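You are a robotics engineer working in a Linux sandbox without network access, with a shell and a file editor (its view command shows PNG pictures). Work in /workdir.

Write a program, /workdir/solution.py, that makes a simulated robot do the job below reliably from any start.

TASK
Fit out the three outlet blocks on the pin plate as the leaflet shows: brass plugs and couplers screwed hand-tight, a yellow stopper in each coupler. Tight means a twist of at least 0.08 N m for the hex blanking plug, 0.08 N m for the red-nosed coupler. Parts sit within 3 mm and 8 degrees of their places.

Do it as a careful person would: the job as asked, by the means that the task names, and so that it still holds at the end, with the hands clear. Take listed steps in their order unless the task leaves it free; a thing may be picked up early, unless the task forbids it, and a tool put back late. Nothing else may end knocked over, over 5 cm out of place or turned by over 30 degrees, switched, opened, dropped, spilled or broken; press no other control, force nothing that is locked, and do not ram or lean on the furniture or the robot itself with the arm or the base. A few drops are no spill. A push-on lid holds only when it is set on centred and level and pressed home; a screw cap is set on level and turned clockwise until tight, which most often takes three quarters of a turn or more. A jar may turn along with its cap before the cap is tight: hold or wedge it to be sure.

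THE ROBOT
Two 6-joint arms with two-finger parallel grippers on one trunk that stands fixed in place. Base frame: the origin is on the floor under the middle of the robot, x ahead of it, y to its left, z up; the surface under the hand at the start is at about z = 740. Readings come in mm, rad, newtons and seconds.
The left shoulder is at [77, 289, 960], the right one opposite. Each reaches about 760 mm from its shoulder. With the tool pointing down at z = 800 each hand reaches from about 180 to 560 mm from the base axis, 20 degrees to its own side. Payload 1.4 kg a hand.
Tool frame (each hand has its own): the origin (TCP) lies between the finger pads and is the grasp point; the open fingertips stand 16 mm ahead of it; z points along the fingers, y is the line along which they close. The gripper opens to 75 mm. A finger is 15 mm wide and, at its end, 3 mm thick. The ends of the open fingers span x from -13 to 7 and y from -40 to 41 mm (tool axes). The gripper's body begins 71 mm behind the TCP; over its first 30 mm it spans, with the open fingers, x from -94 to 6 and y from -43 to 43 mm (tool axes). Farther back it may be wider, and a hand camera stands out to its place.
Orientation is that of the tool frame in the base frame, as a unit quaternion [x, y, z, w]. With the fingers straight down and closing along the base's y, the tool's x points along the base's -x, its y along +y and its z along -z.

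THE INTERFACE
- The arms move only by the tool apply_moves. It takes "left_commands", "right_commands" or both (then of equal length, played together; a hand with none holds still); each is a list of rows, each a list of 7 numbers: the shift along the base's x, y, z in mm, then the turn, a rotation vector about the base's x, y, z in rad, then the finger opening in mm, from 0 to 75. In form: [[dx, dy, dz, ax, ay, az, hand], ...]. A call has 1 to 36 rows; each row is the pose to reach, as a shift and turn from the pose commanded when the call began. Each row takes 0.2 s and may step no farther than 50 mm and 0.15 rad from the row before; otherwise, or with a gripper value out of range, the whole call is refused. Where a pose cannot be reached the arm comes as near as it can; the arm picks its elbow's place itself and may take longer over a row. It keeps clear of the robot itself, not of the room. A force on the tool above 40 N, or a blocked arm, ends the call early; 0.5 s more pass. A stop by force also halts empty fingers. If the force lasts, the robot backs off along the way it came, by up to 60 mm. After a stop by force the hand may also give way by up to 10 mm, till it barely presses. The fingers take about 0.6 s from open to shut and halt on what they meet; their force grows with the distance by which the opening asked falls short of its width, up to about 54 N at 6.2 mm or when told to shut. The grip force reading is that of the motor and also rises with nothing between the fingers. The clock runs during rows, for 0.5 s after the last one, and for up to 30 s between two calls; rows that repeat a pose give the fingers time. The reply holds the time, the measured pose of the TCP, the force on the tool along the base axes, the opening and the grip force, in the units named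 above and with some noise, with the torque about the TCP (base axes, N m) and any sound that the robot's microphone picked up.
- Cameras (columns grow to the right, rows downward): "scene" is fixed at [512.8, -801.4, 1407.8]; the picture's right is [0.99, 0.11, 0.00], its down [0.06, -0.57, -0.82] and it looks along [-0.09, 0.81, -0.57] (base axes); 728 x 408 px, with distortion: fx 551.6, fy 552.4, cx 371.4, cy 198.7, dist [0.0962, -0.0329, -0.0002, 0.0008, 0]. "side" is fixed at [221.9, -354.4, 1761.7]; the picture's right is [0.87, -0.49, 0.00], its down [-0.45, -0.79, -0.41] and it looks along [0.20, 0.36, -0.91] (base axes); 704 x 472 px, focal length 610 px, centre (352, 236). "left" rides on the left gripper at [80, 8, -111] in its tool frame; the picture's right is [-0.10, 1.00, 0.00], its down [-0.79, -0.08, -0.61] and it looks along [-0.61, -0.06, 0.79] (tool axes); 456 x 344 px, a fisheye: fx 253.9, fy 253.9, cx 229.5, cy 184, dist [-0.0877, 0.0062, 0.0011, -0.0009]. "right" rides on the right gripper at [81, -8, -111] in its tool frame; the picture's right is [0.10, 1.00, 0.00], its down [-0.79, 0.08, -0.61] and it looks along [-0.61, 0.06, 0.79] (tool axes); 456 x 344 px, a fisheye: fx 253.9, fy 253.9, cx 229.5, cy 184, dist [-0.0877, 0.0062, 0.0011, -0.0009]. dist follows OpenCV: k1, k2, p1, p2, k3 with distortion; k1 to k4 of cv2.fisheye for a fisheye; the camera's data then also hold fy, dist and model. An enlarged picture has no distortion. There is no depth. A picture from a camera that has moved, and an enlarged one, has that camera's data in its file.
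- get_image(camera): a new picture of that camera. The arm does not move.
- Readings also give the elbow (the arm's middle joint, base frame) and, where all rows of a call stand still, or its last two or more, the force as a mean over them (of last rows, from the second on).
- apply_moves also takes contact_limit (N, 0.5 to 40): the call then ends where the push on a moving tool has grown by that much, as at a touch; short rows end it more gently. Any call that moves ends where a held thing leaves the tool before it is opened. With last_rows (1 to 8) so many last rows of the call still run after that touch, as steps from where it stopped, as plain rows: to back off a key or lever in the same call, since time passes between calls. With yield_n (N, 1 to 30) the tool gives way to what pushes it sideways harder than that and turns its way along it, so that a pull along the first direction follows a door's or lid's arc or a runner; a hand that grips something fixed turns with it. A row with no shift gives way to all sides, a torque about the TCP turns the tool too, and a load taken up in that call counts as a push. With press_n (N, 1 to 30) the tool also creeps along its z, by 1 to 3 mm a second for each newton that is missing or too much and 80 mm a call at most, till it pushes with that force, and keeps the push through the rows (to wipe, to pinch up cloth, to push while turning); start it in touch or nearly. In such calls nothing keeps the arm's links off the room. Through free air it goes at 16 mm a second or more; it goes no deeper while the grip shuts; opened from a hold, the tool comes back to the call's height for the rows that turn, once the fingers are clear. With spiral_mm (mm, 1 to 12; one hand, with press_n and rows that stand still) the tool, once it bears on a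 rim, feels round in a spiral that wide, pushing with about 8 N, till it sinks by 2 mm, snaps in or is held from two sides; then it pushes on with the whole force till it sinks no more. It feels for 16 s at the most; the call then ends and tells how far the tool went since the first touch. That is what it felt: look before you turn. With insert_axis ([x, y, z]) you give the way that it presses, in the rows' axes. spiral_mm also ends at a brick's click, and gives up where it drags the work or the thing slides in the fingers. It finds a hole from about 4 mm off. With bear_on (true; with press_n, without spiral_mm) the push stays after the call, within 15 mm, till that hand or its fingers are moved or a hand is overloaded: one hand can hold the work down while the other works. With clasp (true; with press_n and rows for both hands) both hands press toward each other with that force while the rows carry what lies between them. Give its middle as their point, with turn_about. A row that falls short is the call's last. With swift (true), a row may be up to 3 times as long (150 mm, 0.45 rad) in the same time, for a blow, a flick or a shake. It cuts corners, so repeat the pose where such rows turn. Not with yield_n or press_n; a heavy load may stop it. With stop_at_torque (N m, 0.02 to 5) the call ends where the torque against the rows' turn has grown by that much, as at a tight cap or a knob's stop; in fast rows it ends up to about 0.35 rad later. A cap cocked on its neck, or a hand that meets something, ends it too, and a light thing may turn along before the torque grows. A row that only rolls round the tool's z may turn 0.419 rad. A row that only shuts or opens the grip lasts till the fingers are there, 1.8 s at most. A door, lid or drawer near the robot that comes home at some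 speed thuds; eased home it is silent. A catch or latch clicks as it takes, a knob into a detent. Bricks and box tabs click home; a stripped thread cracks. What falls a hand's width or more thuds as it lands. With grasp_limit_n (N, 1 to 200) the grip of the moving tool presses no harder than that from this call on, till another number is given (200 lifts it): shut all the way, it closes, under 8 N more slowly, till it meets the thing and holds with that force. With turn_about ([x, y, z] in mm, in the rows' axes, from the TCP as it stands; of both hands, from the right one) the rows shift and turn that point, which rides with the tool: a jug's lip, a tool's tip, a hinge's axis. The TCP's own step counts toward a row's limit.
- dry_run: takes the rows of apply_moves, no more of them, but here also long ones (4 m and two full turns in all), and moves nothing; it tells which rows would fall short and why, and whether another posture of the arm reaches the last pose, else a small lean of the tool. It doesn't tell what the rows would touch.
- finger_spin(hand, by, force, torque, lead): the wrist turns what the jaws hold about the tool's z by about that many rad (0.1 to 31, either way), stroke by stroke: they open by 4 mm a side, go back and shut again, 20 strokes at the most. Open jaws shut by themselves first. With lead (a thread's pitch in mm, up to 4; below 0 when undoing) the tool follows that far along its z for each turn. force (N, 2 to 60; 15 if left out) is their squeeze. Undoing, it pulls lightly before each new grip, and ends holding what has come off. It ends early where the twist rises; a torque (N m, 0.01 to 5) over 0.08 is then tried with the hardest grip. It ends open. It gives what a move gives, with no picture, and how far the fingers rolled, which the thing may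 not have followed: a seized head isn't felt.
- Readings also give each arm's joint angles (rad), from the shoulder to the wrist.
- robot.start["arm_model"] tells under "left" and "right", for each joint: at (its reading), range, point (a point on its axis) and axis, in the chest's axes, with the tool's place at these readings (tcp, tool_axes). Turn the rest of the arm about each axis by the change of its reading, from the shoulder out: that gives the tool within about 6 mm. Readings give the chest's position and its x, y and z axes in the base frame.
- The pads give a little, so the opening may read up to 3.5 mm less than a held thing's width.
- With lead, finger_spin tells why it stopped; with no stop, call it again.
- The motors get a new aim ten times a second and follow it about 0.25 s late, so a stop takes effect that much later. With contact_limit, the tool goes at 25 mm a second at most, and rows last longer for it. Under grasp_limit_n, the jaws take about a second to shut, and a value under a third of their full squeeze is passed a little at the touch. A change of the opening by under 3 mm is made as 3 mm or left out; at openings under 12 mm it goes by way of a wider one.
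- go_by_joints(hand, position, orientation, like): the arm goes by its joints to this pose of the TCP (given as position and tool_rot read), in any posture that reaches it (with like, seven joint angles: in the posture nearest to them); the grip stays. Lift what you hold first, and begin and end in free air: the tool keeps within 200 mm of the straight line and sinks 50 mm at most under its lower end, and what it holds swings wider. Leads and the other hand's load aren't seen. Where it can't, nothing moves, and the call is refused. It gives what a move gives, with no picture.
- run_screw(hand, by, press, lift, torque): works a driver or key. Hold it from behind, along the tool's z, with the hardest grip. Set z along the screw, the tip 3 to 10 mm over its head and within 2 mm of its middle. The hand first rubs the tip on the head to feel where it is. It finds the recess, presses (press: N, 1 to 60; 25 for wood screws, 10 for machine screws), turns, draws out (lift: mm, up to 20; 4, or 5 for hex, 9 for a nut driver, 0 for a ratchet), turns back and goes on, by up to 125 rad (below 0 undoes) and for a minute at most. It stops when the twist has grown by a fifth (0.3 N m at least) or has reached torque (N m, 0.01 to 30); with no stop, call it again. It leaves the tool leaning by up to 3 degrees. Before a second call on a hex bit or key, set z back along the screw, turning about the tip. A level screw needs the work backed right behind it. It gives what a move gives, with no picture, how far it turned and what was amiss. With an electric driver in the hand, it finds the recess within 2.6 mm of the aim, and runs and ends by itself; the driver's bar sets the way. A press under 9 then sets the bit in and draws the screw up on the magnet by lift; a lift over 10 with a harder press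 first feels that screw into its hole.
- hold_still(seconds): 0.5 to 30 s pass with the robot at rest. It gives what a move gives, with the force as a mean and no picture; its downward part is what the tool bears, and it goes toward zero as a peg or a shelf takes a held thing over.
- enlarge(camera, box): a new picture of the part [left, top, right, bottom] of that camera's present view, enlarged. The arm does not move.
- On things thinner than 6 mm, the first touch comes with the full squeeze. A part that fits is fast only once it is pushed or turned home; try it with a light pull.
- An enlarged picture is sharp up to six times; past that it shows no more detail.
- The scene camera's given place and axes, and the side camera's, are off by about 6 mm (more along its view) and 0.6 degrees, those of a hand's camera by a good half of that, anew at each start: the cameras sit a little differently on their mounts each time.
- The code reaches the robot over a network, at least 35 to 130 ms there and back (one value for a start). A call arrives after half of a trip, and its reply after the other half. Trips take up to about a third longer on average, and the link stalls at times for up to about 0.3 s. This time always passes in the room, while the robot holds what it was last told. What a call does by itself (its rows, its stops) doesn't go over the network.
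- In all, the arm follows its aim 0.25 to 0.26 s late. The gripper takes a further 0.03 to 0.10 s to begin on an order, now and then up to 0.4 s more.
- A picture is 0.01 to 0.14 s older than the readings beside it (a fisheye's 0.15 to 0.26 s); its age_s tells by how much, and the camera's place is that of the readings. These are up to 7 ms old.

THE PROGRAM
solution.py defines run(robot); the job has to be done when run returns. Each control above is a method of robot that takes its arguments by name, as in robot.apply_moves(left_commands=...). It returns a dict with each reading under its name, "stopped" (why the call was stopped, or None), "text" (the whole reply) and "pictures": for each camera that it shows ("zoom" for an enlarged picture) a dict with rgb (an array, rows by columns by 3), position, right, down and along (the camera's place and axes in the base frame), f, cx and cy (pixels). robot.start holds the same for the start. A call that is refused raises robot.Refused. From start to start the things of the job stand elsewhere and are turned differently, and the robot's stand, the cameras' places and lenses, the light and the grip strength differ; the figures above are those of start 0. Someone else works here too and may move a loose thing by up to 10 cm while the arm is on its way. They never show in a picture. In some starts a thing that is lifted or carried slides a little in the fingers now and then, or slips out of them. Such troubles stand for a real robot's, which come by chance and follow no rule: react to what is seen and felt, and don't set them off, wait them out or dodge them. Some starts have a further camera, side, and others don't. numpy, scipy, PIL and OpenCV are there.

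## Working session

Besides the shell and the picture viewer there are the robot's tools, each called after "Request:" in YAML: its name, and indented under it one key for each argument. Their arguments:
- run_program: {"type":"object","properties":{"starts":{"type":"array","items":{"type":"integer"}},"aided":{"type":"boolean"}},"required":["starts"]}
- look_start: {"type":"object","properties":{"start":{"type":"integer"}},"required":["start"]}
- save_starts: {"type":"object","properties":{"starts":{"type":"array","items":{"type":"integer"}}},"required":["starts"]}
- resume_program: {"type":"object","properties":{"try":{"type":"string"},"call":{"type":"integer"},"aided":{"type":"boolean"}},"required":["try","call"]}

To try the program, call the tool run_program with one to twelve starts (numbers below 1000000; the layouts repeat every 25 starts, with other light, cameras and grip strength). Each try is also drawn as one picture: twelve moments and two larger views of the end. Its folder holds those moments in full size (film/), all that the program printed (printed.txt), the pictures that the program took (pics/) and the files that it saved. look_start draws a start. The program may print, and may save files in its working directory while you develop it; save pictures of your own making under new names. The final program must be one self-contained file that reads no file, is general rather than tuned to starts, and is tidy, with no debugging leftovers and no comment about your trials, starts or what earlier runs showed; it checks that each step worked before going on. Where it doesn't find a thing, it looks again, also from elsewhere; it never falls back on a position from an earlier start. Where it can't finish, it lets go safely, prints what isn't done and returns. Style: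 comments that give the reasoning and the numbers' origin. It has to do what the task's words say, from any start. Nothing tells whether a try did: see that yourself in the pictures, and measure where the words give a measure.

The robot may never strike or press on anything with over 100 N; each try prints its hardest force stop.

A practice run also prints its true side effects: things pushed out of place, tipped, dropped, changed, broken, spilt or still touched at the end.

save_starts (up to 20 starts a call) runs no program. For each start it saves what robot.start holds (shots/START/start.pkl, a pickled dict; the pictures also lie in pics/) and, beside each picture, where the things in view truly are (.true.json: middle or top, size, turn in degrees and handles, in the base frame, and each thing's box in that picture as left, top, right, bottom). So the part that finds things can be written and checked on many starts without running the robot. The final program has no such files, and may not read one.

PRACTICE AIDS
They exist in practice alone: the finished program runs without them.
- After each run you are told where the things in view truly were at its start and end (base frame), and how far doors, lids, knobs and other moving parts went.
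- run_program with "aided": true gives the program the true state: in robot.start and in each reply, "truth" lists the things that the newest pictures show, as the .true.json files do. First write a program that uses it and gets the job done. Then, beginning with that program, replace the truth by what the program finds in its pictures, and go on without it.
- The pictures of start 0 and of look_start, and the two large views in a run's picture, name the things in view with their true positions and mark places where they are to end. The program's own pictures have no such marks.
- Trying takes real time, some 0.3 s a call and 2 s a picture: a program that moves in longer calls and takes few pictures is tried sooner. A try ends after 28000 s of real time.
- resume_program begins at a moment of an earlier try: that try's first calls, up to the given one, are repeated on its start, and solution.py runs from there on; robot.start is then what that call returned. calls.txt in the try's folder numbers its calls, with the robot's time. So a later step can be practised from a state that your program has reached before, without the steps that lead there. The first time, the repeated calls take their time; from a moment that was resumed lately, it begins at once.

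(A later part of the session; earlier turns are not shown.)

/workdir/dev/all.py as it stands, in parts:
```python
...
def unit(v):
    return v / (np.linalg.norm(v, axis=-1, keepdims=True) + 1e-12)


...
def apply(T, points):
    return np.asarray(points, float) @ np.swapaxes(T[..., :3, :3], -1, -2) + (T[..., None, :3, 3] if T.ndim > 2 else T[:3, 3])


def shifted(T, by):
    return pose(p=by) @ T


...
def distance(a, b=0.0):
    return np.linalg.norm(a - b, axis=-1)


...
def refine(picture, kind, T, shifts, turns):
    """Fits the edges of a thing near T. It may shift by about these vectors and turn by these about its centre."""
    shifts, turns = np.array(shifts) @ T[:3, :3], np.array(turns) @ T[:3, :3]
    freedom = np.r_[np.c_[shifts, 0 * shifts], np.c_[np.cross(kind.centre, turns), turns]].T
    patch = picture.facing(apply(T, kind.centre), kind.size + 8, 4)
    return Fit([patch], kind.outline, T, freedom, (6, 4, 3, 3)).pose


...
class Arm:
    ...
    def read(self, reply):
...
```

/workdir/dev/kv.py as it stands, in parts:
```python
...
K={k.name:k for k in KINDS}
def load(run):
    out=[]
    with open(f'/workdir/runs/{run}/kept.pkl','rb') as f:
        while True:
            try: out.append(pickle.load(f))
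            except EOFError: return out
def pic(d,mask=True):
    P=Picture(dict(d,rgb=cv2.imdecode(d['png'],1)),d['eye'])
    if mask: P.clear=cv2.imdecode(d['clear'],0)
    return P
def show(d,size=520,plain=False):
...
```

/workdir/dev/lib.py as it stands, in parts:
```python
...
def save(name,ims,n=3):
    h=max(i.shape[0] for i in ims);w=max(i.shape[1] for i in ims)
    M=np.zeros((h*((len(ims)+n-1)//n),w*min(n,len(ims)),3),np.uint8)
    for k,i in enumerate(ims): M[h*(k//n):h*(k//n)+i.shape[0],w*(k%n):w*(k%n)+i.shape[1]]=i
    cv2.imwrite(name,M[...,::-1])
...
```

```bash
cd /workdir && cat > /tmp/a.py <<'E'
exec(open('/workdir/dev/kv.py').read().split("if __name__")[0])
D=[d for d in load('027_start30') if d['hand']=='left' and int(d['t']) in (258,243,219,248,241,209)]
save('/tmp/kv.png',[show(d,620) for d in D],3)
for d in D: print(int(d['t']),d['eye'][:3,3],d['f'],d['cx'],d['cy'],d['dist'])
E
python3 /tmp/a.py; grep 'swept left' runs/027_start30/log.txt | awk '$1>=205' | cut -c1-110
```

```text
209 [ -56.97 -259.87  886.43] 253.9 229.5 184.0 [np.float64(-0.0877), np.float64(0.0062), np.float64(0.0011), np.float64(-0.0009)]
219 [-65.7  -32.28 947.22] 253.9 229.5 184.0 [np.float64(-0.0877), np.float64(0.0062), np.float64(0.0011), np.float64(-0.0009)]
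241 [-90.9  -43.97 981.48] 253.9 229.5 184.0 [np.float64(-0.0877), np.float64(0.0062), np.float64(0.0011), np.float64(-0.0009)]
243 [ -7.2  -48.26 934.2 ] 253.9 229.5 184.0 [np.float64(-0.0877), np.float64(0.0062), np.float64(0.0011), np.float64(-0.0009)]
248 [ 47.62 114.03 944.53] 253.9 229.5 184.0 [np.float64(-0.0877), np.float64(0.0062), np.float64(0.0011), np.float64(-0.0009)]
258 [ -74.4  -186.25  949.14] 253.9 229.5 184.0 [np.float64(-0.0877), np.float64(0.0062), np.float64(0.0011), np.float64(-0.0009)]
 205       swept left q [ 42.  51.  58.  69. 100.  84.] short [ 0.1 -0.1  0.3 -0.3  0.2  0.1] t 205.20
 207       swept left q [ 44.  52.  63.  61. 116.  98.] short [ 0.2 -0.  -0.   0.1  0.4  0.2] t 207.70
 209       swept left q [ 43.  61.  48.  64. 117.  92.] short [-0.3  0.5 -0.4 -0.  -0.2 -0.2] t 209.60
 213       swept left q [ 12.  41.  73.  69. 116.  74.] short [-0.2 -0.6  0.6 -0.3 -0.1 -0.1] t 213.40
 216       swept left q [ 17.  48.  65.  72. 114.  42.] short [ 0.2  0.   0.3  0.  -0.  -0.2] t 216.70
 219       swept left q [25. 60. 46. 78. 92. 20.] short [ 0.   0.2 -0.1  0.1 -0.2 -0.1] t 219.90
 222       swept left q [ 32.  51.  62.  61. 106.  -1.] short [ 0.1 -0.1 -0.3  0.1 -0.  -0. ] t 222.80
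 225       swept left q [20. 44. 75. 59. 98. -5.] short [-0.2 -0.4  0.3 -0.  -0.3 -0.1] t 225.10
 228       swept left q [39. 40. 78. 43. 98. -9.] short [-0.  -0.3  0.1  0.1 -0.   0. ] t 228.00
 231       swept left q [ 30.  47.  70.  55. 110.  15.] short [-0.3  0.   0.3 -0.2 -0.1 -0.2] t 231.00
 234       swept left q [30. 44. 79. 41. 88. 36.] short [ 0.1 -0.2  0.3 -0.3  0.1  0.5] t 234.10
 236       swept left q [ 6. 43. 75. 64. 71. 22.] short [-0.2  0.4 -1.   0.7 -0.4 -0.2] t 236.90
 241       swept left q [36. 51. 52. 72. 86. -8.] short [-0.   0.2  0.1 -0.  -0.1  0. ] t 241.20
 243       swept left q [ 32.  57.  44.  58.  69. -20.] short [-0.1  0.   0.4 -0.4 -0.3 -0. ] t 243.80
 245       swept left q [ 35.  53.  63.  36.  61. -19.] short [ 0.1 -0.1 -0.2  0.3  0.2  0.2] t 245.90
 248       swept left q [ 17.  54.  46.  78.  63. -64.] short [ 0.1 -0.   1.  -0.8  0.   0.2] t 248.90
 254       swept left q [ 44.  43.  87.  13. 120.  30.] short [ 0.1 -0.  -0.4  0.   0.3  0.1] t 254.60
 258       swept left q [36. 66. 34. 68. 77. 49.] short [-0.1 -0.7  1.7 -0.9 -0.1 -0.1] t 258.40
 263       swept left q [ 23.  31.  87.  62. 110. 112.] short [ 0.  -0.  -0.5  0.8  0.4  0.4] t 263.70
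 266       swept left q [ 13.  27. 108.  34.  92.  97.] short [ 0.1  0.3 -0.4  0.2  0.2  0.2] t 266.10
 272       swept left q [ 38.  10. 149. -34.  94.  11.] short [ 0.1  0.4 -0.2 -0.4 -0.2 -0.2] t 272.80
 278       swept left q [-33.   1.  99.  80.  90. -33.] short [ 0.   0.6 -0.6  0.4  0.2  0. ] t 278.20
```

View /tmp/kv.png

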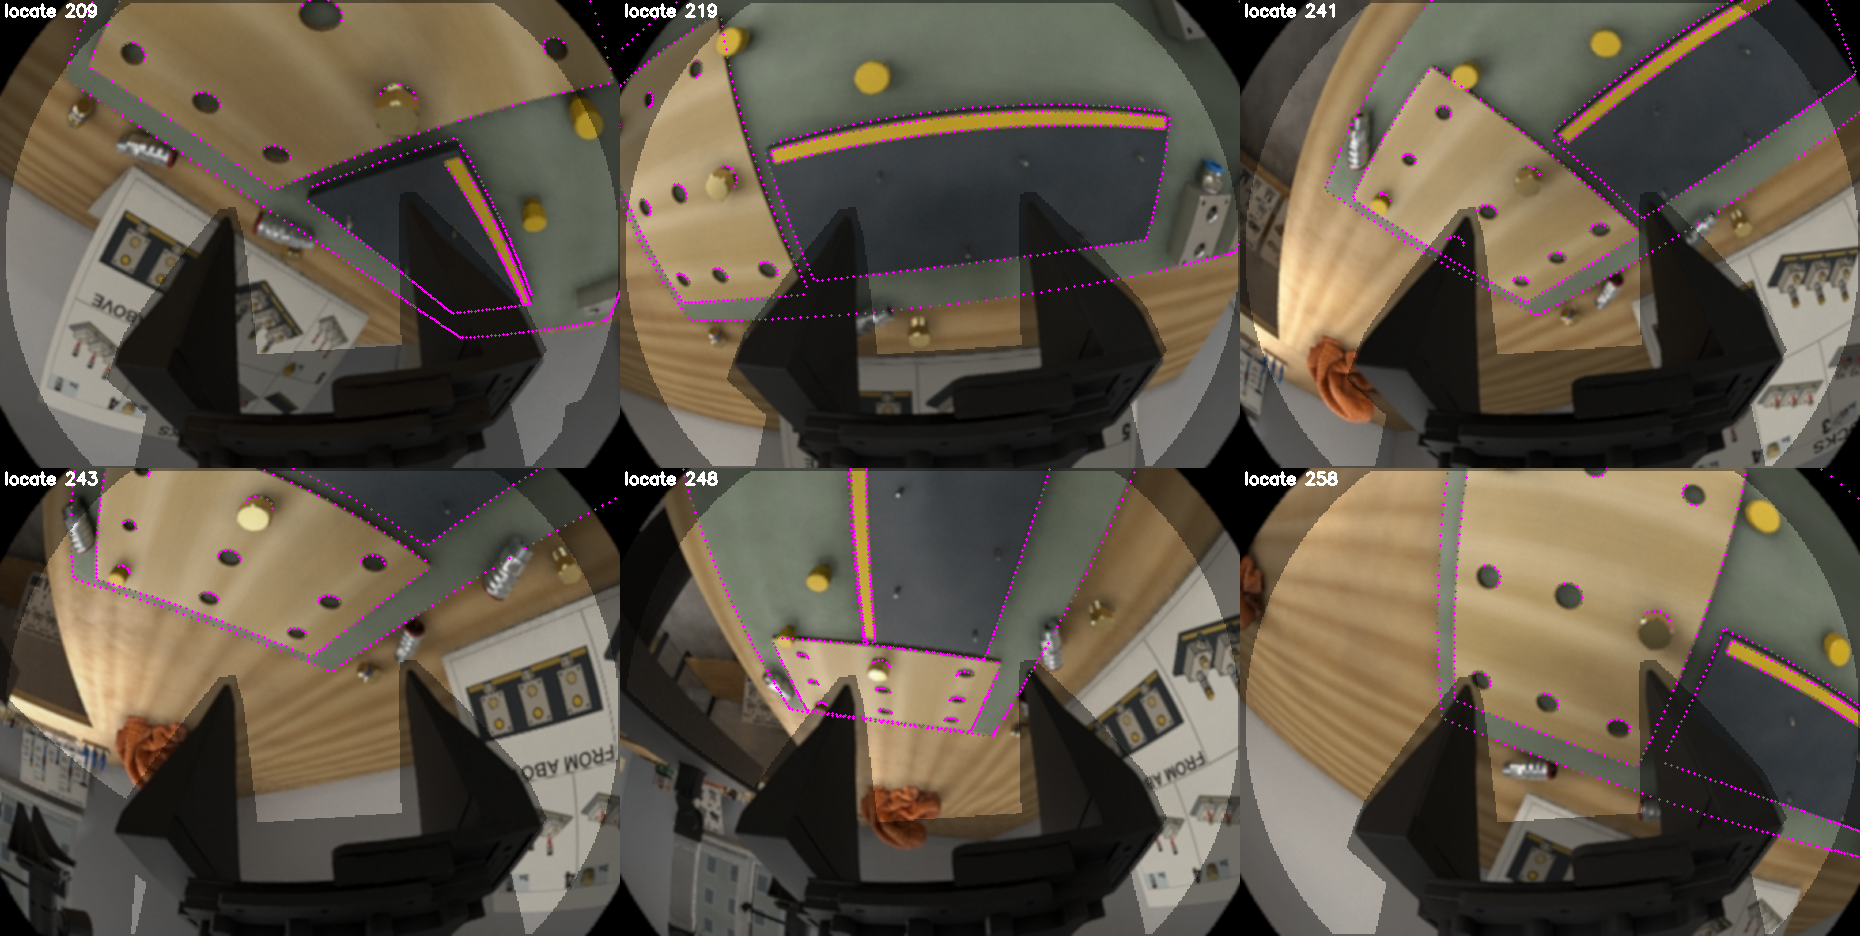

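```bash
cd /workdir && cat > /tmp/a.py <<'E'
exec(open('/workdir/dev/kv.py').read().split("if __name__")[0])
for run in ('026_start25','026_start30','026_start35'):
  for d in load(run):
    if d['tag'] in('again','final') and d['likeness']>.25 and (d['kind']!='block' or d['t']<110):
        P=pic(d); k=K[d['kind']]; T=d['found']; c=apply(T,k.centre); s=unit(c-P.eye[:3,3]); out=[]
        for s0 in (-4,4):
            T2=shifted(T,s0*s)
            for _ in range(2): T2=refine(P,k,T2,[X,Y,Z,10*s],[.02*X,.02*Y,.05*Z])
            out.append((apply(T2,k.centre)-c)@s)
        ts=[t for t in d['truth'] if t['name'][:3] in('hex','twi','red','yel')]; tr=min((np.array(t['centre'])-d['board'] for t in ts),key=lambda p:distance(p,c))
        print(run[-2:],int(d['t']),d['hand'][0],d['tag'],d['kind'],'%.2f'%d['likeness'],'dist %.0f'%distance(c,P.eye[:3,3]),'size says',np.round(out,1),'truth along',((tr-c)@s).round(1))
E
python3 /tmp/a.py
```

```text
25 68 l again block 0.83 dist 202 size says [0. 0.] truth along 0.0
25 71 l again block 0.81 dist 164 size says [ 0. -0.] truth along -0.0
25 74 l final block 0.79 dist 143 size says [-0. -0.] truth along 0.2
25 106 l again block 0.84 dist 200 size says [-0. -0.] truth along 0.3
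25 109 l again block 0.82 dist 164 size says [-0. -0.] truth along 0.0
25 233 l again plug 0.30 dist 197 size says [-0.3 -0.3] truth along 0.3
25 235 l again plug 0.37 dist 167 size says [0. 0.] truth along -0.9
25 238 l final plug 0.36 dist 156 size says [-0. -0.] truth along -1.2
25 416 r again plug 0.49 dist 207 size says [-0.1 -0.1] truth along 0.9
25 419 r again plug 0.53 dist 166 size says [-0. -0.] truth along 0.9
25 422 r final plug 0.51 dist 145 size says [-0. -0.] truth along 0.3
25 455 r again plug 0.40 dist 203 size says [-0. -0.] truth along 0.8
25 471 l again plug 0.48 dist 215 size says [-0.1 -0.1] truth along 1.4
25 474 l again plug 0.51 dist 177 size says [-0.1 -0.1] truth along 1.1
25 477 l final plug 0.47 dist 158 size says [-0. -0.] truth along 0.8
25 642 l again plug 0.48 dist 216 size says [-0.1 -0.1] truth along 1.4
25 646 l again plug 0.46 dist 214 size says [-0.2 -0.2] truth along 1.7
25 648 l again plug 0.45 dist 175 size says [-0.1 -0.1] truth along 1.0
25 651 l final plug 0.40 dist 156 size says [-0.1 -0.1] truth along 0.9
25 820 l again plug 0.48 dist 213 size says [-0.2 -0.2] truth along 1.4
25 824 l again plug 0.45 dist 214 size says [-0.1 -0.1] truth along 1.6
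25 827 l again plug 0.43 dist 175 size says [-0.1 -0.1] truth along 1.2
25 830 l final plug 0.40 dist 156 size says [-0.1 -0.1] truth along 0.9
25 999 l again plug 0.47 dist 214 size says [-0.2 -0.2] truth along 1.3
25 1003 l again plug 0.45 dist 214 size says [-0.3 -0.2] truth along 1.4
25 1006 l again plug 0.43 dist 176 size says [-0.1 -0.1] truth along 0.7
25 1009 l final plug 0.41 dist 156 size says [-0.1 -0.1] truth along 0.2
25 1111 l again plug 0.42 dist 207 size says [-0.2 -0.2] truth along 0.3
25 1117 l again plug 0.45 dist 213 size says [-0.2 -0.2] truth along 1.4
25 1120 l again plug 0.44 dist 175 size says [-0.1 -0.2] truth along 1.4
25 1123 l final plug 0.41 dist 156 size says [-0.1 -0.1] truth along 1.2
30 59 l again block 0.84 dist 195 size says [-0.1 -0.2] truth along 1.2
30 62 l again block 0.84 dist 157 size says [-0.1 -0.1] truth along 0.5
30 65 l final block 0.83 dist 138 size says [0. 0.] truth along -0.5
30 95 l again block 0.85 dist 192 size says [-0. -0.] truth along -0.2
30 98 l again block 0.84 dist 158 size says [0. 0.] truth along -0.7
30 101 l final block 0.82 dist 137 size says [0.2 0.2] truth along -1.2
30 175 l again plug 0.42 dist 207 size says [-0.1 -0.1] truth along 0.0
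30 178 l again plug 0.43 dist 167 size says [-0. -0.] truth along 0.2
30 181 l final plug 0.42 dist 148 size says [0. 0.] truth along -0.1
30 356 r again plug 0.37 dist 195 size says [-0.  0.] truth along -0.8
30 388 r again plug 0.42 dist 195 size says [-0.3 -0.3] truth along -3.7
30 391 r again plug 0.48 dist 179 size says [-0.3 -0.3] truth along 0.6
35 64 l again block 0.83 dist 200 size says [0. 0.] truth along -0.8
35 67 l again block 0.82 dist 162 size says [0. 0.] truth along -0.5
35 69 l final block 0.80 dist 142 size says [-0. -0.] truth along -1.1
35 100 l again block 0.84 dist 199 size says [ 0. -0.] truth along 0.7
35 103 l again block 0.82 dist 163 size says [ 0. -0.] truth along 0.6
35 106 l final block 0.80 dist 143 size says [0. 0.] truth along 0.2
35 200 r again plug 0.47 dist 188 size says [0. 0.] truth along -0.7
35 203 r again plug 0.37 dist 167 size says [-0. -0.] truth along -0.1
35 231 r again plug 0.43 dist 188 size says [-0.1 -0.1] truth along 2.2
35 245 l again plug 0.44 dist 214 size says [-0.2 -0.2] truth along 1.1
35 248 l again plug 0.47 dist 173 size says [-0.1 -0.1] truth along 1.2
35 250 l final plug 0.44 dist 154 size says [-0.  -0.1] truth along 1.1
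35 422 r again plug 0.44 dist 211 size says [-0.1 -0.3] truth along 1.4
35 426 r again plug 0.38 dist 174 size says [-0.7 -0.1] truth along -1.0
35 428 r final plug 0.45 dist 146 size says [ 0.1 -0.1] truth along 0.9
35 454 r again plug 0.49 dist 164 size says [0. 0.] truth along 0.1
35 471 l again plug 0.56 dist 216 size says [-0.2 -0.2] truth along 2.0
35 474 l again plug 0.56 dist 174 size says [-0.1 -0.1] truth along 1.6
35 476 l final plug 0.55 dist 149 size says [-0.1 -0.1] truth along 1.6
35 507 l again plug 0.26 dist 167 size says [-0.1 -0.1] truth along -0.5
35 513 l again plug 0.48 dist 215 size says [-0.  -0.1] truth along 0.8
35 516 l again plug 0.48 dist 172 size says [-0.1 -0.1] truth along 1.2
35 519 l final plug 0.46 dist 155 size says [-0.1 -0.1] truth along 1.3
35 578 l again plug 0.34 dist 216 size says [-0.4 -0.4] truth along 2.0
35 587 l again plug 0.46 dist 212 size says [-0.2 -0.2] truth along 1.9
35 590 l again plug 0.50 dist 173 size says [-0.1 -0.1] truth along 1.6
35 592 l final plug 0.46 dist 154 size says [-0.1 -0.1] truth along 0.8
```

```bash
cd /workdir && wc -l dev/src/* && cat dev/src/10_geometry* dev/src/20_pictures* dev/src/30_bench*
```

```text
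  161 dev/src/10_geometry.py
  228 dev/src/20_pictures.py
   82 dev/src/30_bench.py
  139 dev/src/35_shapes.py
  131 dev/src/37_finding.py
  267 dev/src/40_arm.py
  161 dev/src/45_scene.py
  180 dev/src/50_planning.py
  407 dev/src/60_job.py
 1756 total
import cv2
import numpy as np
from scipy.spatial.transform import Rotation

# ---------------------------------------------------------------- geometry
# Lengths are in mm and angles in rad. Poses are 4x4 matrices; functions that take them also take stacks of them.

DEG = np.pi / 180
X, Y, Z = np.eye(3)


def unit(v):
    return v / (np.linalg.norm(v, axis=-1, keepdims=True) + 1e-12)


def rot(vector):
    vector = np.asarray(vector, float)
    if vector.ndim == 1:
        return cv2.Rodrigues(vector)[0]
    return Rotation.from_rotvec(vector.reshape(-1, 3)).as_matrix().reshape(vector.shape + (3,))


def rotvec(R):
    return Rotation.from_matrix(R).as_rotvec()


def pose(R=np.eye(3), p=(0, 0, 0)):
    R, p = np.asarray(R, float), np.asarray(p, float)
    T = np.zeros(np.broadcast_shapes(R.shape[:-2], p.shape[:-1]) + (4, 4))
    T[..., :3, :3], T[..., :3, 3], T[..., 3, 3] = R, p, 1
    return T


def inv(T):
    R = np.swapaxes(T[..., :3, :3], -1, -2)
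    return pose(R, -(R @ T[..., :3, 3:])[..., 0])


def apply(T, points):
    return np.asarray(points, float) @ np.swapaxes(T[..., :3, :3], -1, -2) + (T[..., None, :3, 3] if T.ndim > 2 else T[:3, 3])


def shifted(T, by):
    return pose(p=by) @ T


def turned(T, vector, about):
    """T turned by a rotation vector about a point."""
    R = rot(vector)
    return pose(R, about - R @ about) @ T


def placed(R, own, point):
    """The pose with the turn R that puts the body's point `own` on `point`."""
    return pose(R, point - R @ own)


def distance(a, b=0.0):
    return np.linalg.norm(a - b, axis=-1)


def ramp(value, low, high):
    return np.clip((value - low) / (high - low), 0, 1)


def lattice(*axes):
    return np.stack(np.meshgrid(*axes, indexing="ij"), -1).reshape(-1, len(axes)).astype(float)


def ring(angles):
    return np.stack([np.cos(angles), np.sin(angles), 0 * angles], -1)


def round_about(count):
    return np.arange(count) * 2 * np.pi / count


def step(x):
    """The small motion x = (shift, rotation vector) as a pose."""
    return pose(rot(x[3:]), x[:3])


def gap(A, B):
    """The x for which A @ step(x) = B."""
    D = inv(A) @ B
    return np.r_[D[:3, 3], rotvec(D[:3, :3])]


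def blend(A, B, share):
    return A @ step(gap(A, B) * share)


def wrap(angle, period=2 * np.pi):
    return (angle + period / 2) % period - period / 2


def heading(v):
    return np.arctan2(v[..., 1], v[..., 0])


def tool_turn(yaw, lean=0.0, cant=0.0):
    """Fingers down, pointing towards `yaw` by `lean` (the camera's side sinks), then canted about the tool's x."""
    yaw, lean, cant = (np.asarray(a, float)[..., None] for a in np.broadcast_arrays(yaw, lean, cant))
    return rot(yaw * Z) @ rot(-lean * Y) @ rot(cant * X) @ np.diag([-1.0, 1, -1])


def slopes(function, x, steps):
    """The value of a vector function and its Jacobian by differences."""
    value = function(x)
    return value, np.array([(function(x + d) - value) / d.sum() for d in np.diag(steps)]).T


class Trouble(Exception):
    """A step did not work."""


# ---------------------------------------------------------------- kinematics
# Link lengths as robot.start["arm_model"] gives them. The joint that the readings list third is fixed and left out.
# The elbow's lower limit is raised from the model's: at 0.24 rad the arm is straight.

SIDE = {"left": 1, "right": -1}
UPPER_ARM, FOREARM, FOREARM_KINK, WRIST_LINK = 264.0, np.hypot(60, 245), np.arctan2(60, 245), 74.0
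WRIST_IN_TOOL = np.array([-44.0, 0, -166.3])
JOINT_LOW = np.array([-2.58, -1.53, 0.48, -1.53, 0.04, -2.05])
JOINT_HIGH = np.array([3.01, 2.05, 3.05, 1.53, 3.10, 2.05])


def shoulder(side):
    return np.array([60.0, 300 * side, 960])


def forward(side, q):
    """The tool's pose at the joint angles q."""
    swing, sideways, roll = -side * q[..., :1], side * (np.pi / 2 - q[..., 4:5]), -side * q[..., 5:]
    angles, lengths = np.cumsum(q[..., 1:4], -1) - [0, FOREARM_KINK, 0], np.array([[UPPER_ARM], [FOREARM], [WRIST_LINK]])
    R = rot(swing * Z) @ rot(angles[..., 2:] * Y) @ rot(sideways * X) @ rot(roll * Z)
    wrist = shoulder(side) + ring(swing[..., 0]) * (20 + np.sin(angles) @ lengths) + Z * (np.cos(angles) @ lengths)
    return placed(R, WRIST_IN_TOOL, wrist)


def inverse(side, T):
    """Joint angles for tool poses, elbow up. Beyond reach, the elbow comes out under its limit."""
    x, z = T[..., :3, 0], T[..., :3, 2]
    wrist = T[..., :3, 3] + T[..., :3, :3] @ WRIST_IN_TOOL - shoulder(side)
    swing = heading(wrist)
    out = np.stack([np.cos(swing), np.sin(swing), 0 * swing], -1)
    pitch = np.arctan2((z * out).sum(-1), z[..., 2]) % (2 * np.pi)
    sideways = np.arccos(np.clip(-side * (z * np.cross(Z, out)).sum(-1), -1, 1))
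    unrolled = out * np.cos(pitch)[..., None] - Z * np.sin(pitch)[..., None]
    roll = -side * np.arctan2((x * np.cross(z, unrolled)).sum(-1), (x * unrolled).sum(-1))
    r = np.hypot(wrist[..., 0], wrist[..., 1]) - 20 - WRIST_LINK * np.sin(pitch)
    h = wrist[..., 2] - WRIST_LINK * np.cos(pitch)
    bend = np.arccos(np.clip((r * r + h * h - UPPER_ARM ** 2 - FOREARM ** 2) / (2 * UPPER_ARM * FOREARM), -1, 1))
    lift = np.arctan2(r, h) - np.arctan2(FOREARM * np.sin(bend), UPPER_ARM + FOREARM * np.cos(bend))
    elbow = bend + FOREARM_KINK
    return np.stack([-side * swing, lift, elbow, pitch - lift - elbow, sideways, roll], -1)


def joint_room(q):
    """How far the nearest joint is from its limit."""
    return np.minimum(q - JOINT_LOW, JOINT_HIGH - q).min(-1)


# ---------------------------------------------------------------- pictures and edge fitting
# Colours are handled as logarithms: the step between two materials is then the same under any exposure or cast.

STEEL, BRASS, RED, BLUE, YELLOW = range(5)
WAYS = 12  # of edges, over half a turn


def shade(rgb):
    return np.log(np.asarray(rgb, np.float32) + 8)


class Picture:
    """One picture of a hand camera, with the camera's pose `eye` in the frame in which things are sought."""

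    RIM = 0.89  # the fisheye's image circle, in focal lengths

    def __init__(self, data, eye):
        self.rgb = np.ascontiguousarray(data["rgb"], np.uint8)
        self.size = np.array(self.rgb.shape[1::-1])
        self.focal = np.array([data["f"], data.get("fy", data["f"])], float)
        self.centre = np.array([data["cx"], data["cy"]]) - 0.5  # given from a pixel's corner, used from its middle
        self.warp = np.r_[data["dist"][3::-1], 1] if data.get("model") == "fisheye" else None
        self.eye = eye
        self.shades = shade(cv2.GaussianBlur(self.rgb.astype(np.float32), (0, 0), 0.6))
        self.clear = np.ones(self.rgb.shape[:2], np.uint8)
        self.clear[[0, 1, -2, -1]] = self.clear[:, [0, 1, -2, -1]] = 0
        if self.warp is not None:
            self.clear[distance(self.grid(), self.centre) > self.RIM * self.focal[0]] = 0

    def pixels(self, points):
        """Where points, given in the camera's frame, show."""
        if self.warp is None:
            return points[..., :2] / np.maximum(points[..., 2:], 1e-2) * self.focal + self.centre
        aside = np.hypot(points[..., 0], points[..., 1]) + 1e-9
        angle = np.minimum(np.arctan2(aside, points[..., 2]), 1.5)
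        return points[..., :2] * (angle * np.polyval(self.warp, angle ** 2) / aside)[..., None] * self.focal + self.centre

    def project(self, points):
        return self.pixels((points - self.eye[:3, 3]) @ self.eye[:3, :3])

    def rays(self, pixels):
        flat = (np.asarray(pixels, float) - self.centre) / self.focal
        if self.warp is not None:
            angle = bent = np.linalg.norm(flat, axis=-1, keepdims=True) + 1e-9
            for _ in range(8):
                angle = bent / np.polyval(self.warp, angle ** 2)
            flat = flat * np.tan(angle) / bent
        return unit(np.concatenate([flat, np.ones_like(flat[..., :1])], -1)) @ self.eye[:3, :3].T

    def at_height(self, pixels, z):
        rays = self.rays(pixels)
        return self.eye[:3, 3] + rays * (z - self.eye[2, 3]) / np.minimum(rays[..., 2:], -1e-3)

    def scale(self, point):
        """Pixels per mm at a point."""
        return self.focal[0] / np.linalg.norm(point - self.eye[:3, 3])

    def hide(self, points):
        """Leaves out what the convex body with these points (camera's frame) covers."""
        pixels = np.clip(self.pixels(points[points[:, 2] > 5]), -3000, 3000).astype(np.int32)
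        if len(pixels):
            cv2.fillConvexPoly(self.clear, cv2.convexHull(pixels), 0)

    def grid(self):
        return np.indices(self.clear.shape)[::-1].transpose(1, 2, 0)

    def sees(self, pixels):
        return sample(self.clear, pixels, cv2.INTER_NEAREST, cv2.BORDER_CONSTANT) > 0

    def facing(self, point, radius, scale):
        """The surroundings of a point, redrawn at `scale` pixels per mm as if the camera looked straight at it."""
        sight = apply(inv(self.eye), point)
        turn = rot(unit(np.cross(Z, sight)) * np.arccos(unit(sight)[2]))
        half, focal = int(radius * scale), scale * distance(sight)
        v, u = np.indices((2 * half + 1, 2 * half + 1)) - half
        pixels = self.pixels(np.stack([u, v, np.full(u.shape, focal)], -1) @ turn.T)
        blur = 0.4 * self.focal[0] / focal
        rgb = sample(cv2.GaussianBlur(self.rgb, (0, 0), blur) if blur > 0.5 else self.rgb, pixels)
        patch = Picture({"rgb": rgb, "f": focal, "cx": half + 0.5, "cy": half + 0.5}, self.eye @ pose(turn))
        patch.clear &= self.sees(pixels)
        return patch

    def tints(self):
        """How much each pixel looks like steel, brass, red, blue and yellow.

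        Wood, the nearest background, has 0.2 to 0.4 more red than green and 0.35 to 0.6 more green than blue.
        """
        redder, yellower = (self.shades[..., i] - self.shades[..., i + 1] for i in (0, 1))
        warmth = redder + yellower
        red = ramp(redder - 0.5 * np.maximum(yellower, 0), 0.3, 0.6)
        blue = ramp(-warmth, 0.25, 0.6)
        yellow = ramp(yellower - 2 * np.maximum(redder - 0.3, 0), 0.8, 1.2)
        return np.array([ramp(warmth, 0.65, 0.3) * (1 - blue), ramp(warmth, 0.25, 0.5) * (1 - red) * (1 - 0.7 * yellow),
                         red, blue, yellow])

    def gradients(self):
        """The products xx, xy and yy of the shades' slopes."""
        dx, dy = (cv2.Sobel(self.shades, cv2.CV_32F, *order, scale=1 / 8) for order in ((1, 0), (0, 1)))
        return np.array([dx * dx, dx * dy, dy * dy]).sum(3) * cv2.erode(self.clear, None)

    def jumble(self, blur):
        """How strong the edges round each pixel are in their weakest direction: the grain of wood has but one."""
        xx, xy, yy = (cv2.GaussianBlur(product, (0, 0), blur) for product in self.gradients())
        return np.sqrt(np.maximum((xx + yy) / 2 - np.hypot((xx - yy) / 2, xy), 0))

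    def streaks(self, slack):
        """How much an edge runs within `slack` pixels of each pixel, for each of the WAYS, less the mean over all ways:
        a jumble of edges then counts no more than none."""
        xx, xy, yy = self.gradients()
        strength = ramp(np.sqrt(xx + yy), 0.02, 0.10)
        maps = []
        for c, s, _ in ring(round_about(WAYS) / 2).astype(np.float32):
            aligned = (c * c * xx + 2 * c * s * xy + s * s * yy) / (xx + yy + 1e-9)
            maps.append(cv2.GaussianBlur(cv2.dilate(strength * aligned ** 8, None, iterations=slack), (0, 0), 0.7))
        return np.array(maps) - np.mean(maps, 0)


def sample(image, pixels, method=cv2.INTER_LINEAR, border=cv2.BORDER_REPLICATE):
    flat = np.clip(pixels, -1e4, 1e4).astype(np.float32).reshape(-1, 2)
    padded = np.concatenate([flat, np.zeros((1024 - len(flat) % 1024, 2), np.float32)]).reshape(-1, 1024, 2)
    values = cv2.remap(image, padded, None, method, borderMode=border)
    return values.reshape(-1, *image.shape[2:])[:len(flat)].reshape(pixels.shape[:-1] + image.shape[2:])


# A model's edges are rows of: a point, the edge's direction, a direction that points outwards, and the step in
# shade from inside to outside. A step of zero stands for any step, as round a shiny thing.

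def edges(points, along, outwards, colour_step=(0, 0, 0)):
    return np.concatenate(np.broadcast_arrays(np.atleast_2d(points), along, outwards, colour_step), -1).astype(float)


def line_edges(a, b, outwards, spacing, colour_step=(0, 0, 0)):
    a, b = np.asarray(a, float), np.asarray(b, float)
    count = max(2, int(np.linalg.norm(b - a) / spacing))
    return edges(a + (b - a) * (np.arange(count)[:, None] + 0.5) / count, unit(b - a), outwards, colour_step)


def circle_edges(centre, radius, count, colour_step=(0, 0, 0)):
    outwards = ring(round_about(count))
    return edges(centre + radius * outwards, np.cross(Z, outwards), outwards, colour_step)


def moved_edges(T, rows):
    R = T[:3, :3].T
    return np.c_[apply(T, rows[:, :3]), rows[:, 3:6] @ R, rows[:, 6:9] @ R, rows[:, 9:]]


def across(picture, rows):
    """The pixels of edges given in the camera's frame, and their outward normals in the picture."""
    pixels = picture.pixels(rows[..., :3])
    along = picture.pixels(rows[..., :3] + 0.1 * rows[..., 3:6]) - pixels
    outwards = picture.pixels(rows[..., :3] + 0.1 * rows[..., 6:9]) - pixels
    normals = unit(along[..., ::-1] * [1, -1])
    return pixels, normals * np.where((normals * outwards).sum(-1, keepdims=True) < 0, -1, 1)


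# Shadows change brightness alone, so it counts for a quarter of a change in hue.
HUE = np.eye(3, dtype=np.float32) - 0.25
SHINY_STEP = 0.10  # the weakest step round a metal part that is well above the grain of wood and camera


def find_edges(picture, pixels, normals, colour_steps, reach):
    """Seeks each edge up to `reach` pixels along its normal. Gives which were found and how far off."""
    offsets = np.arange(-reach - 2, reach + 2.1, 0.5)
    lines = pixels[:, None] + offsets[:, None] * normals[:, None]
    shades = sample(picture.shades, lines)
    change = shades[:, 6:] - shades[:, :-6]
    wanted = colour_steps @ HUE
    size = np.linalg.norm(wanted, axis=1, keepdims=True)
    alike = ((change @ HUE) * unit(wanted)[:, None]).sum(2)
    coloured = np.minimum(alike / (size + 1e-6), 1.5) * (alike > 0.7 * np.linalg.norm(change @ HUE, axis=2))
    shiny = np.sqrt(np.linalg.norm(change, axis=2) / SHINY_STEP) * 0.22
    strength = np.where(size > 0, coloured, shiny) * picture.sees(lines[:, 3:-3])
    best = (strength * (1 - 0.3 * (offsets[3:-3] / reach) ** 2)).argmax(1)
    row = np.arange(len(best))
    found = (strength[row, best] > 0.22) & (best > 1) & (best < strength.shape[1] - 2)
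    # The fine place is the centre of the slope in plain intensity; in the logarithm it lies to the dark side.
    near = np.clip(best[:, None] + np.arange(-1, 8), 0, len(offsets) - 1)
    values = np.exp(shades[row[:, None], near])
    rise = values[:, -2:].mean(1) - values[:, :2].mean(1)
    weights = np.maximum((np.diff(values, axis=1) * rise[:, None]).sum(2), 0) ** 2 + 1e-9
    return found, ((offsets[near[:, :-1]] + 0.25) * weights).sum(1) / weights.sum(1)


class Fit:
    """Lays a model's edges on the pictures.

    `outline(eye)` gives the edges that show from a point in the model's frame. The model starts at the pose `guess`;
    the columns of `freedom` are the motions (see `step`) open to it, each of one standard deviation. `reaches` are
    the search widths in pixels, from coarse to fine. The result is `pose`, its `spread` (a covariance), and the `count`
    and `share` of the edges in view that lie on one in the picture.
    """

    def __init__(self, pictures, outline, guess, freedom, reaches, noise=0.5):
        u = np.zeros(freedom.shape[1])
        for reach in reaches:
            self.pose = guess @ step(freedom @ u)
            matches, in_view = [], 0
            for picture in pictures:
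                seen_from = inv(picture.eye) @ self.pose
                rows = outline(inv(seen_from)[:3, 3])
                pixels, normals = across(picture, moved_edges(seen_from, rows))
                visible = picture.sees(pixels) & (apply(seen_from, rows[:, :3])[:, 2] > 20)
                rows, pixels, normals = rows[visible], pixels[visible], normals[visible]
                found, offsets = find_edges(picture, pixels, normals, rows[:, 9:], reach)
                matches.append((picture, inv(picture.eye) @ guess, rows[found, :3],
                                (pixels + offsets[:, None] * normals)[found], normals[found]))
                in_view += len(rows)

            def misses(u):
                motion = step(freedom @ u)
                return np.concatenate([((picture.pixels(apply(T @ motion, points)) - targets) * normals).sum(1)
                                       for picture, T, points, targets, normals in matches])

            miss, J = slopes(misses, u, np.full(len(u), 1e-3))
            sigma, change = max(noise, (reach - 1.5) / 3), np.zeros(len(u))
            for width in (2 * sigma, 1.4 * sigma, sigma, sigma, sigma, sigma):
                weights = 1 / (1 + ((miss + J @ change) / width) ** 2) ** 2 / width ** 2
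                information = J.T @ (J * weights[:, None]) + np.eye(len(u))
                change = -np.linalg.solve(information, J.T @ (weights * miss) + u)
            u, miss = u + change, miss + J @ change
        self.pose = guess @ step(freedom @ u)
        self.spread = freedom @ np.linalg.solve(information, freedom.T)
        self.surprise = np.linalg.norm(u)
        self.count = int((np.abs(miss) < 2 * noise).sum())
        self.share = self.count / max(in_view, 1)


# ---------------------------------------------------------------- the bench
# All work is done in the board's frame: the origin is under the middle of the green board, x points from the plate's
# yellow stripe across the plate, z is the height over the floor. The sizes were measured in enlarged pictures.

TABLE_TOP, BOARD_TOP, RACK_TOP, PLATE_TOP = 740.0, 752.0, 758.0, 764.0
BOARD = (-150, 150, -330, 330)  # x from, x to, y from, y to
RACK = (-115, 115, -310, -150)
PLATE = (-13.3, 96.7, -135, 135)
STRIPE = (-11.1, -2.1, -130, 130)
RACK_HOLES = [(np.array([x, y, RACK_TOP]), radius) for x, radius in ((-85, 6.3), (0, 8.75), (85, 8.5))
              for y in (-175, -230, -285)]
SEATS = [pose(p=(49.9, y, PLATE_TOP - 0.5)) for y in (-85, 0, 85)]  # where the blocks go: between the two pins of a pair

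GREEN, WOOD, PALE_WOOD, SLATE, PAINT, METAL, HOLLOW = shade(
    [[135, 148, 118], [205, 155, 90], [225, 185, 125], [72, 78, 84], [235, 195, 50], [200, 195, 185], [45, 42, 38]])


def within(points, extent, inset=0.0):
    x, y = points[..., 0], points[..., 1]
    return (extent[0] + inset < x) & (x < extent[1] - inset) & (extent[2] + inset < y) & (y < extent[3] - inset)


def ground(points, inset=0.0):
    """The bench's height under points. `inset` draws its steps back."""
    on_rack = within(points, RACK, inset)
    if on_rack.any():
        on_rack &= np.all([distance(points[..., :2], centre[:2]) > radius + inset for centre, radius in RACK_HOLES], 0)
    return np.select([within(points, PLATE, inset), on_rack, within(points, BOARD, inset)],
                     [PLATE_TOP, RACK_TOP, BOARD_TOP], TABLE_TOP)


def slab_edges(extent, low, high, eye, spacing, colour_step, rounding=(0, 0)):
    """A slab's outline: the lower edge of the sides that face the eye, else the upper. Rounding draws them in."""
    x0, x1, y0, y1 = extent
    corners = np.array([[x0, y0, 0], [x1, y0, 0], [x1, y1, 0], [x0, y1, 0]], float)
    rows = []
    for a, b in zip(corners, np.roll(corners, -1, 0)):
        outwards = np.cross(unit(b - a), Z)
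        z, inset = (low, rounding[0]) if (eye - a) @ outwards > 0 else (high, rounding[1])
        side = line_edges(a + z * Z, b + z * Z, outwards, spacing, colour_step)
        normal = unit(np.cross(b - a, eye - side[0, :3]))
        side[:, :3] -= inset * normal * np.sign(normal @ outwards)
        rows.append(side)
    return np.concatenate(rows)


def bench_edges(eye):
    rows = [slab_edges(BOARD, TABLE_TOP, BOARD_TOP, eye, 8, WOOD - GREEN),
            slab_edges(RACK, BOARD_TOP, RACK_TOP, eye, 6, GREEN - PALE_WOOD, (0.5, -0.2)),
            slab_edges(PLATE, BOARD_TOP, PLATE_TOP, eye, 5, GREEN - SLATE, (1.2, 0.45)),
            slab_edges(STRIPE, PLATE_TOP + 0.2, PLATE_TOP + 0.2, eye, 4, SLATE - PAINT)]
    for centre, radius in RACK_HOLES:
        # Only the near rim of a hole borders on the green below it; the far one borders on its wall.
        rim = circle_edges(centre, radius, 14, PALE_WOOD - GREEN + 0.5)
        rows.append(rim[rim[:, 6:9] @ unit(eye - centre) > 0])
    return np.concatenate(rows)


def yellowness(shades):
    return np.minimum(shades[..., 0], shades[..., 1]) - shades[..., 2]


def board_guesses(picture):
    """Poses of the board, in the picture's frame, that put its stripe on a long yellow streak with slate beside it."""
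    blur = cv2.GaussianBlur(picture.shades, (0, 0), 6)
    streaks = (yellowness(picture.shades) > yellowness(blur) + 0.25) & (picture.clear > 0)
    count, labels, stats, _ = cv2.connectedComponentsWithStats(streaks.astype(np.uint8))
    for label in 1 + np.argsort(-stats[1:, cv2.CC_STAT_AREA])[:4]:
        points = picture.at_height(np.argwhere(labels == label)[:, ::-1], PLATE_TOP)
        middle = points.mean(0)
        along = np.linalg.svd(points - middle, full_matrices=False)[2][0]
        length = np.ptp(points @ along)
        if not 80 < length < 340:
            continue
        middle = middle + along * (np.max((points - middle) @ along) - length / 2)
        inwards = min((np.cross(along, Z), np.cross(Z, along)),
                      key=lambda way: np.median(sample(picture.shades, picture.project(points + 25 * way))))
        spare = max(0, STRIPE[3] - length / 2)
        for slide in np.unique([-spare, 0, spare]):
            yield pose(rot(heading(inwards) * Z), (middle + slide * along) * [1, 1, 0]) @ pose(p=-np.mean(STRIPE[:2]) * X)
```

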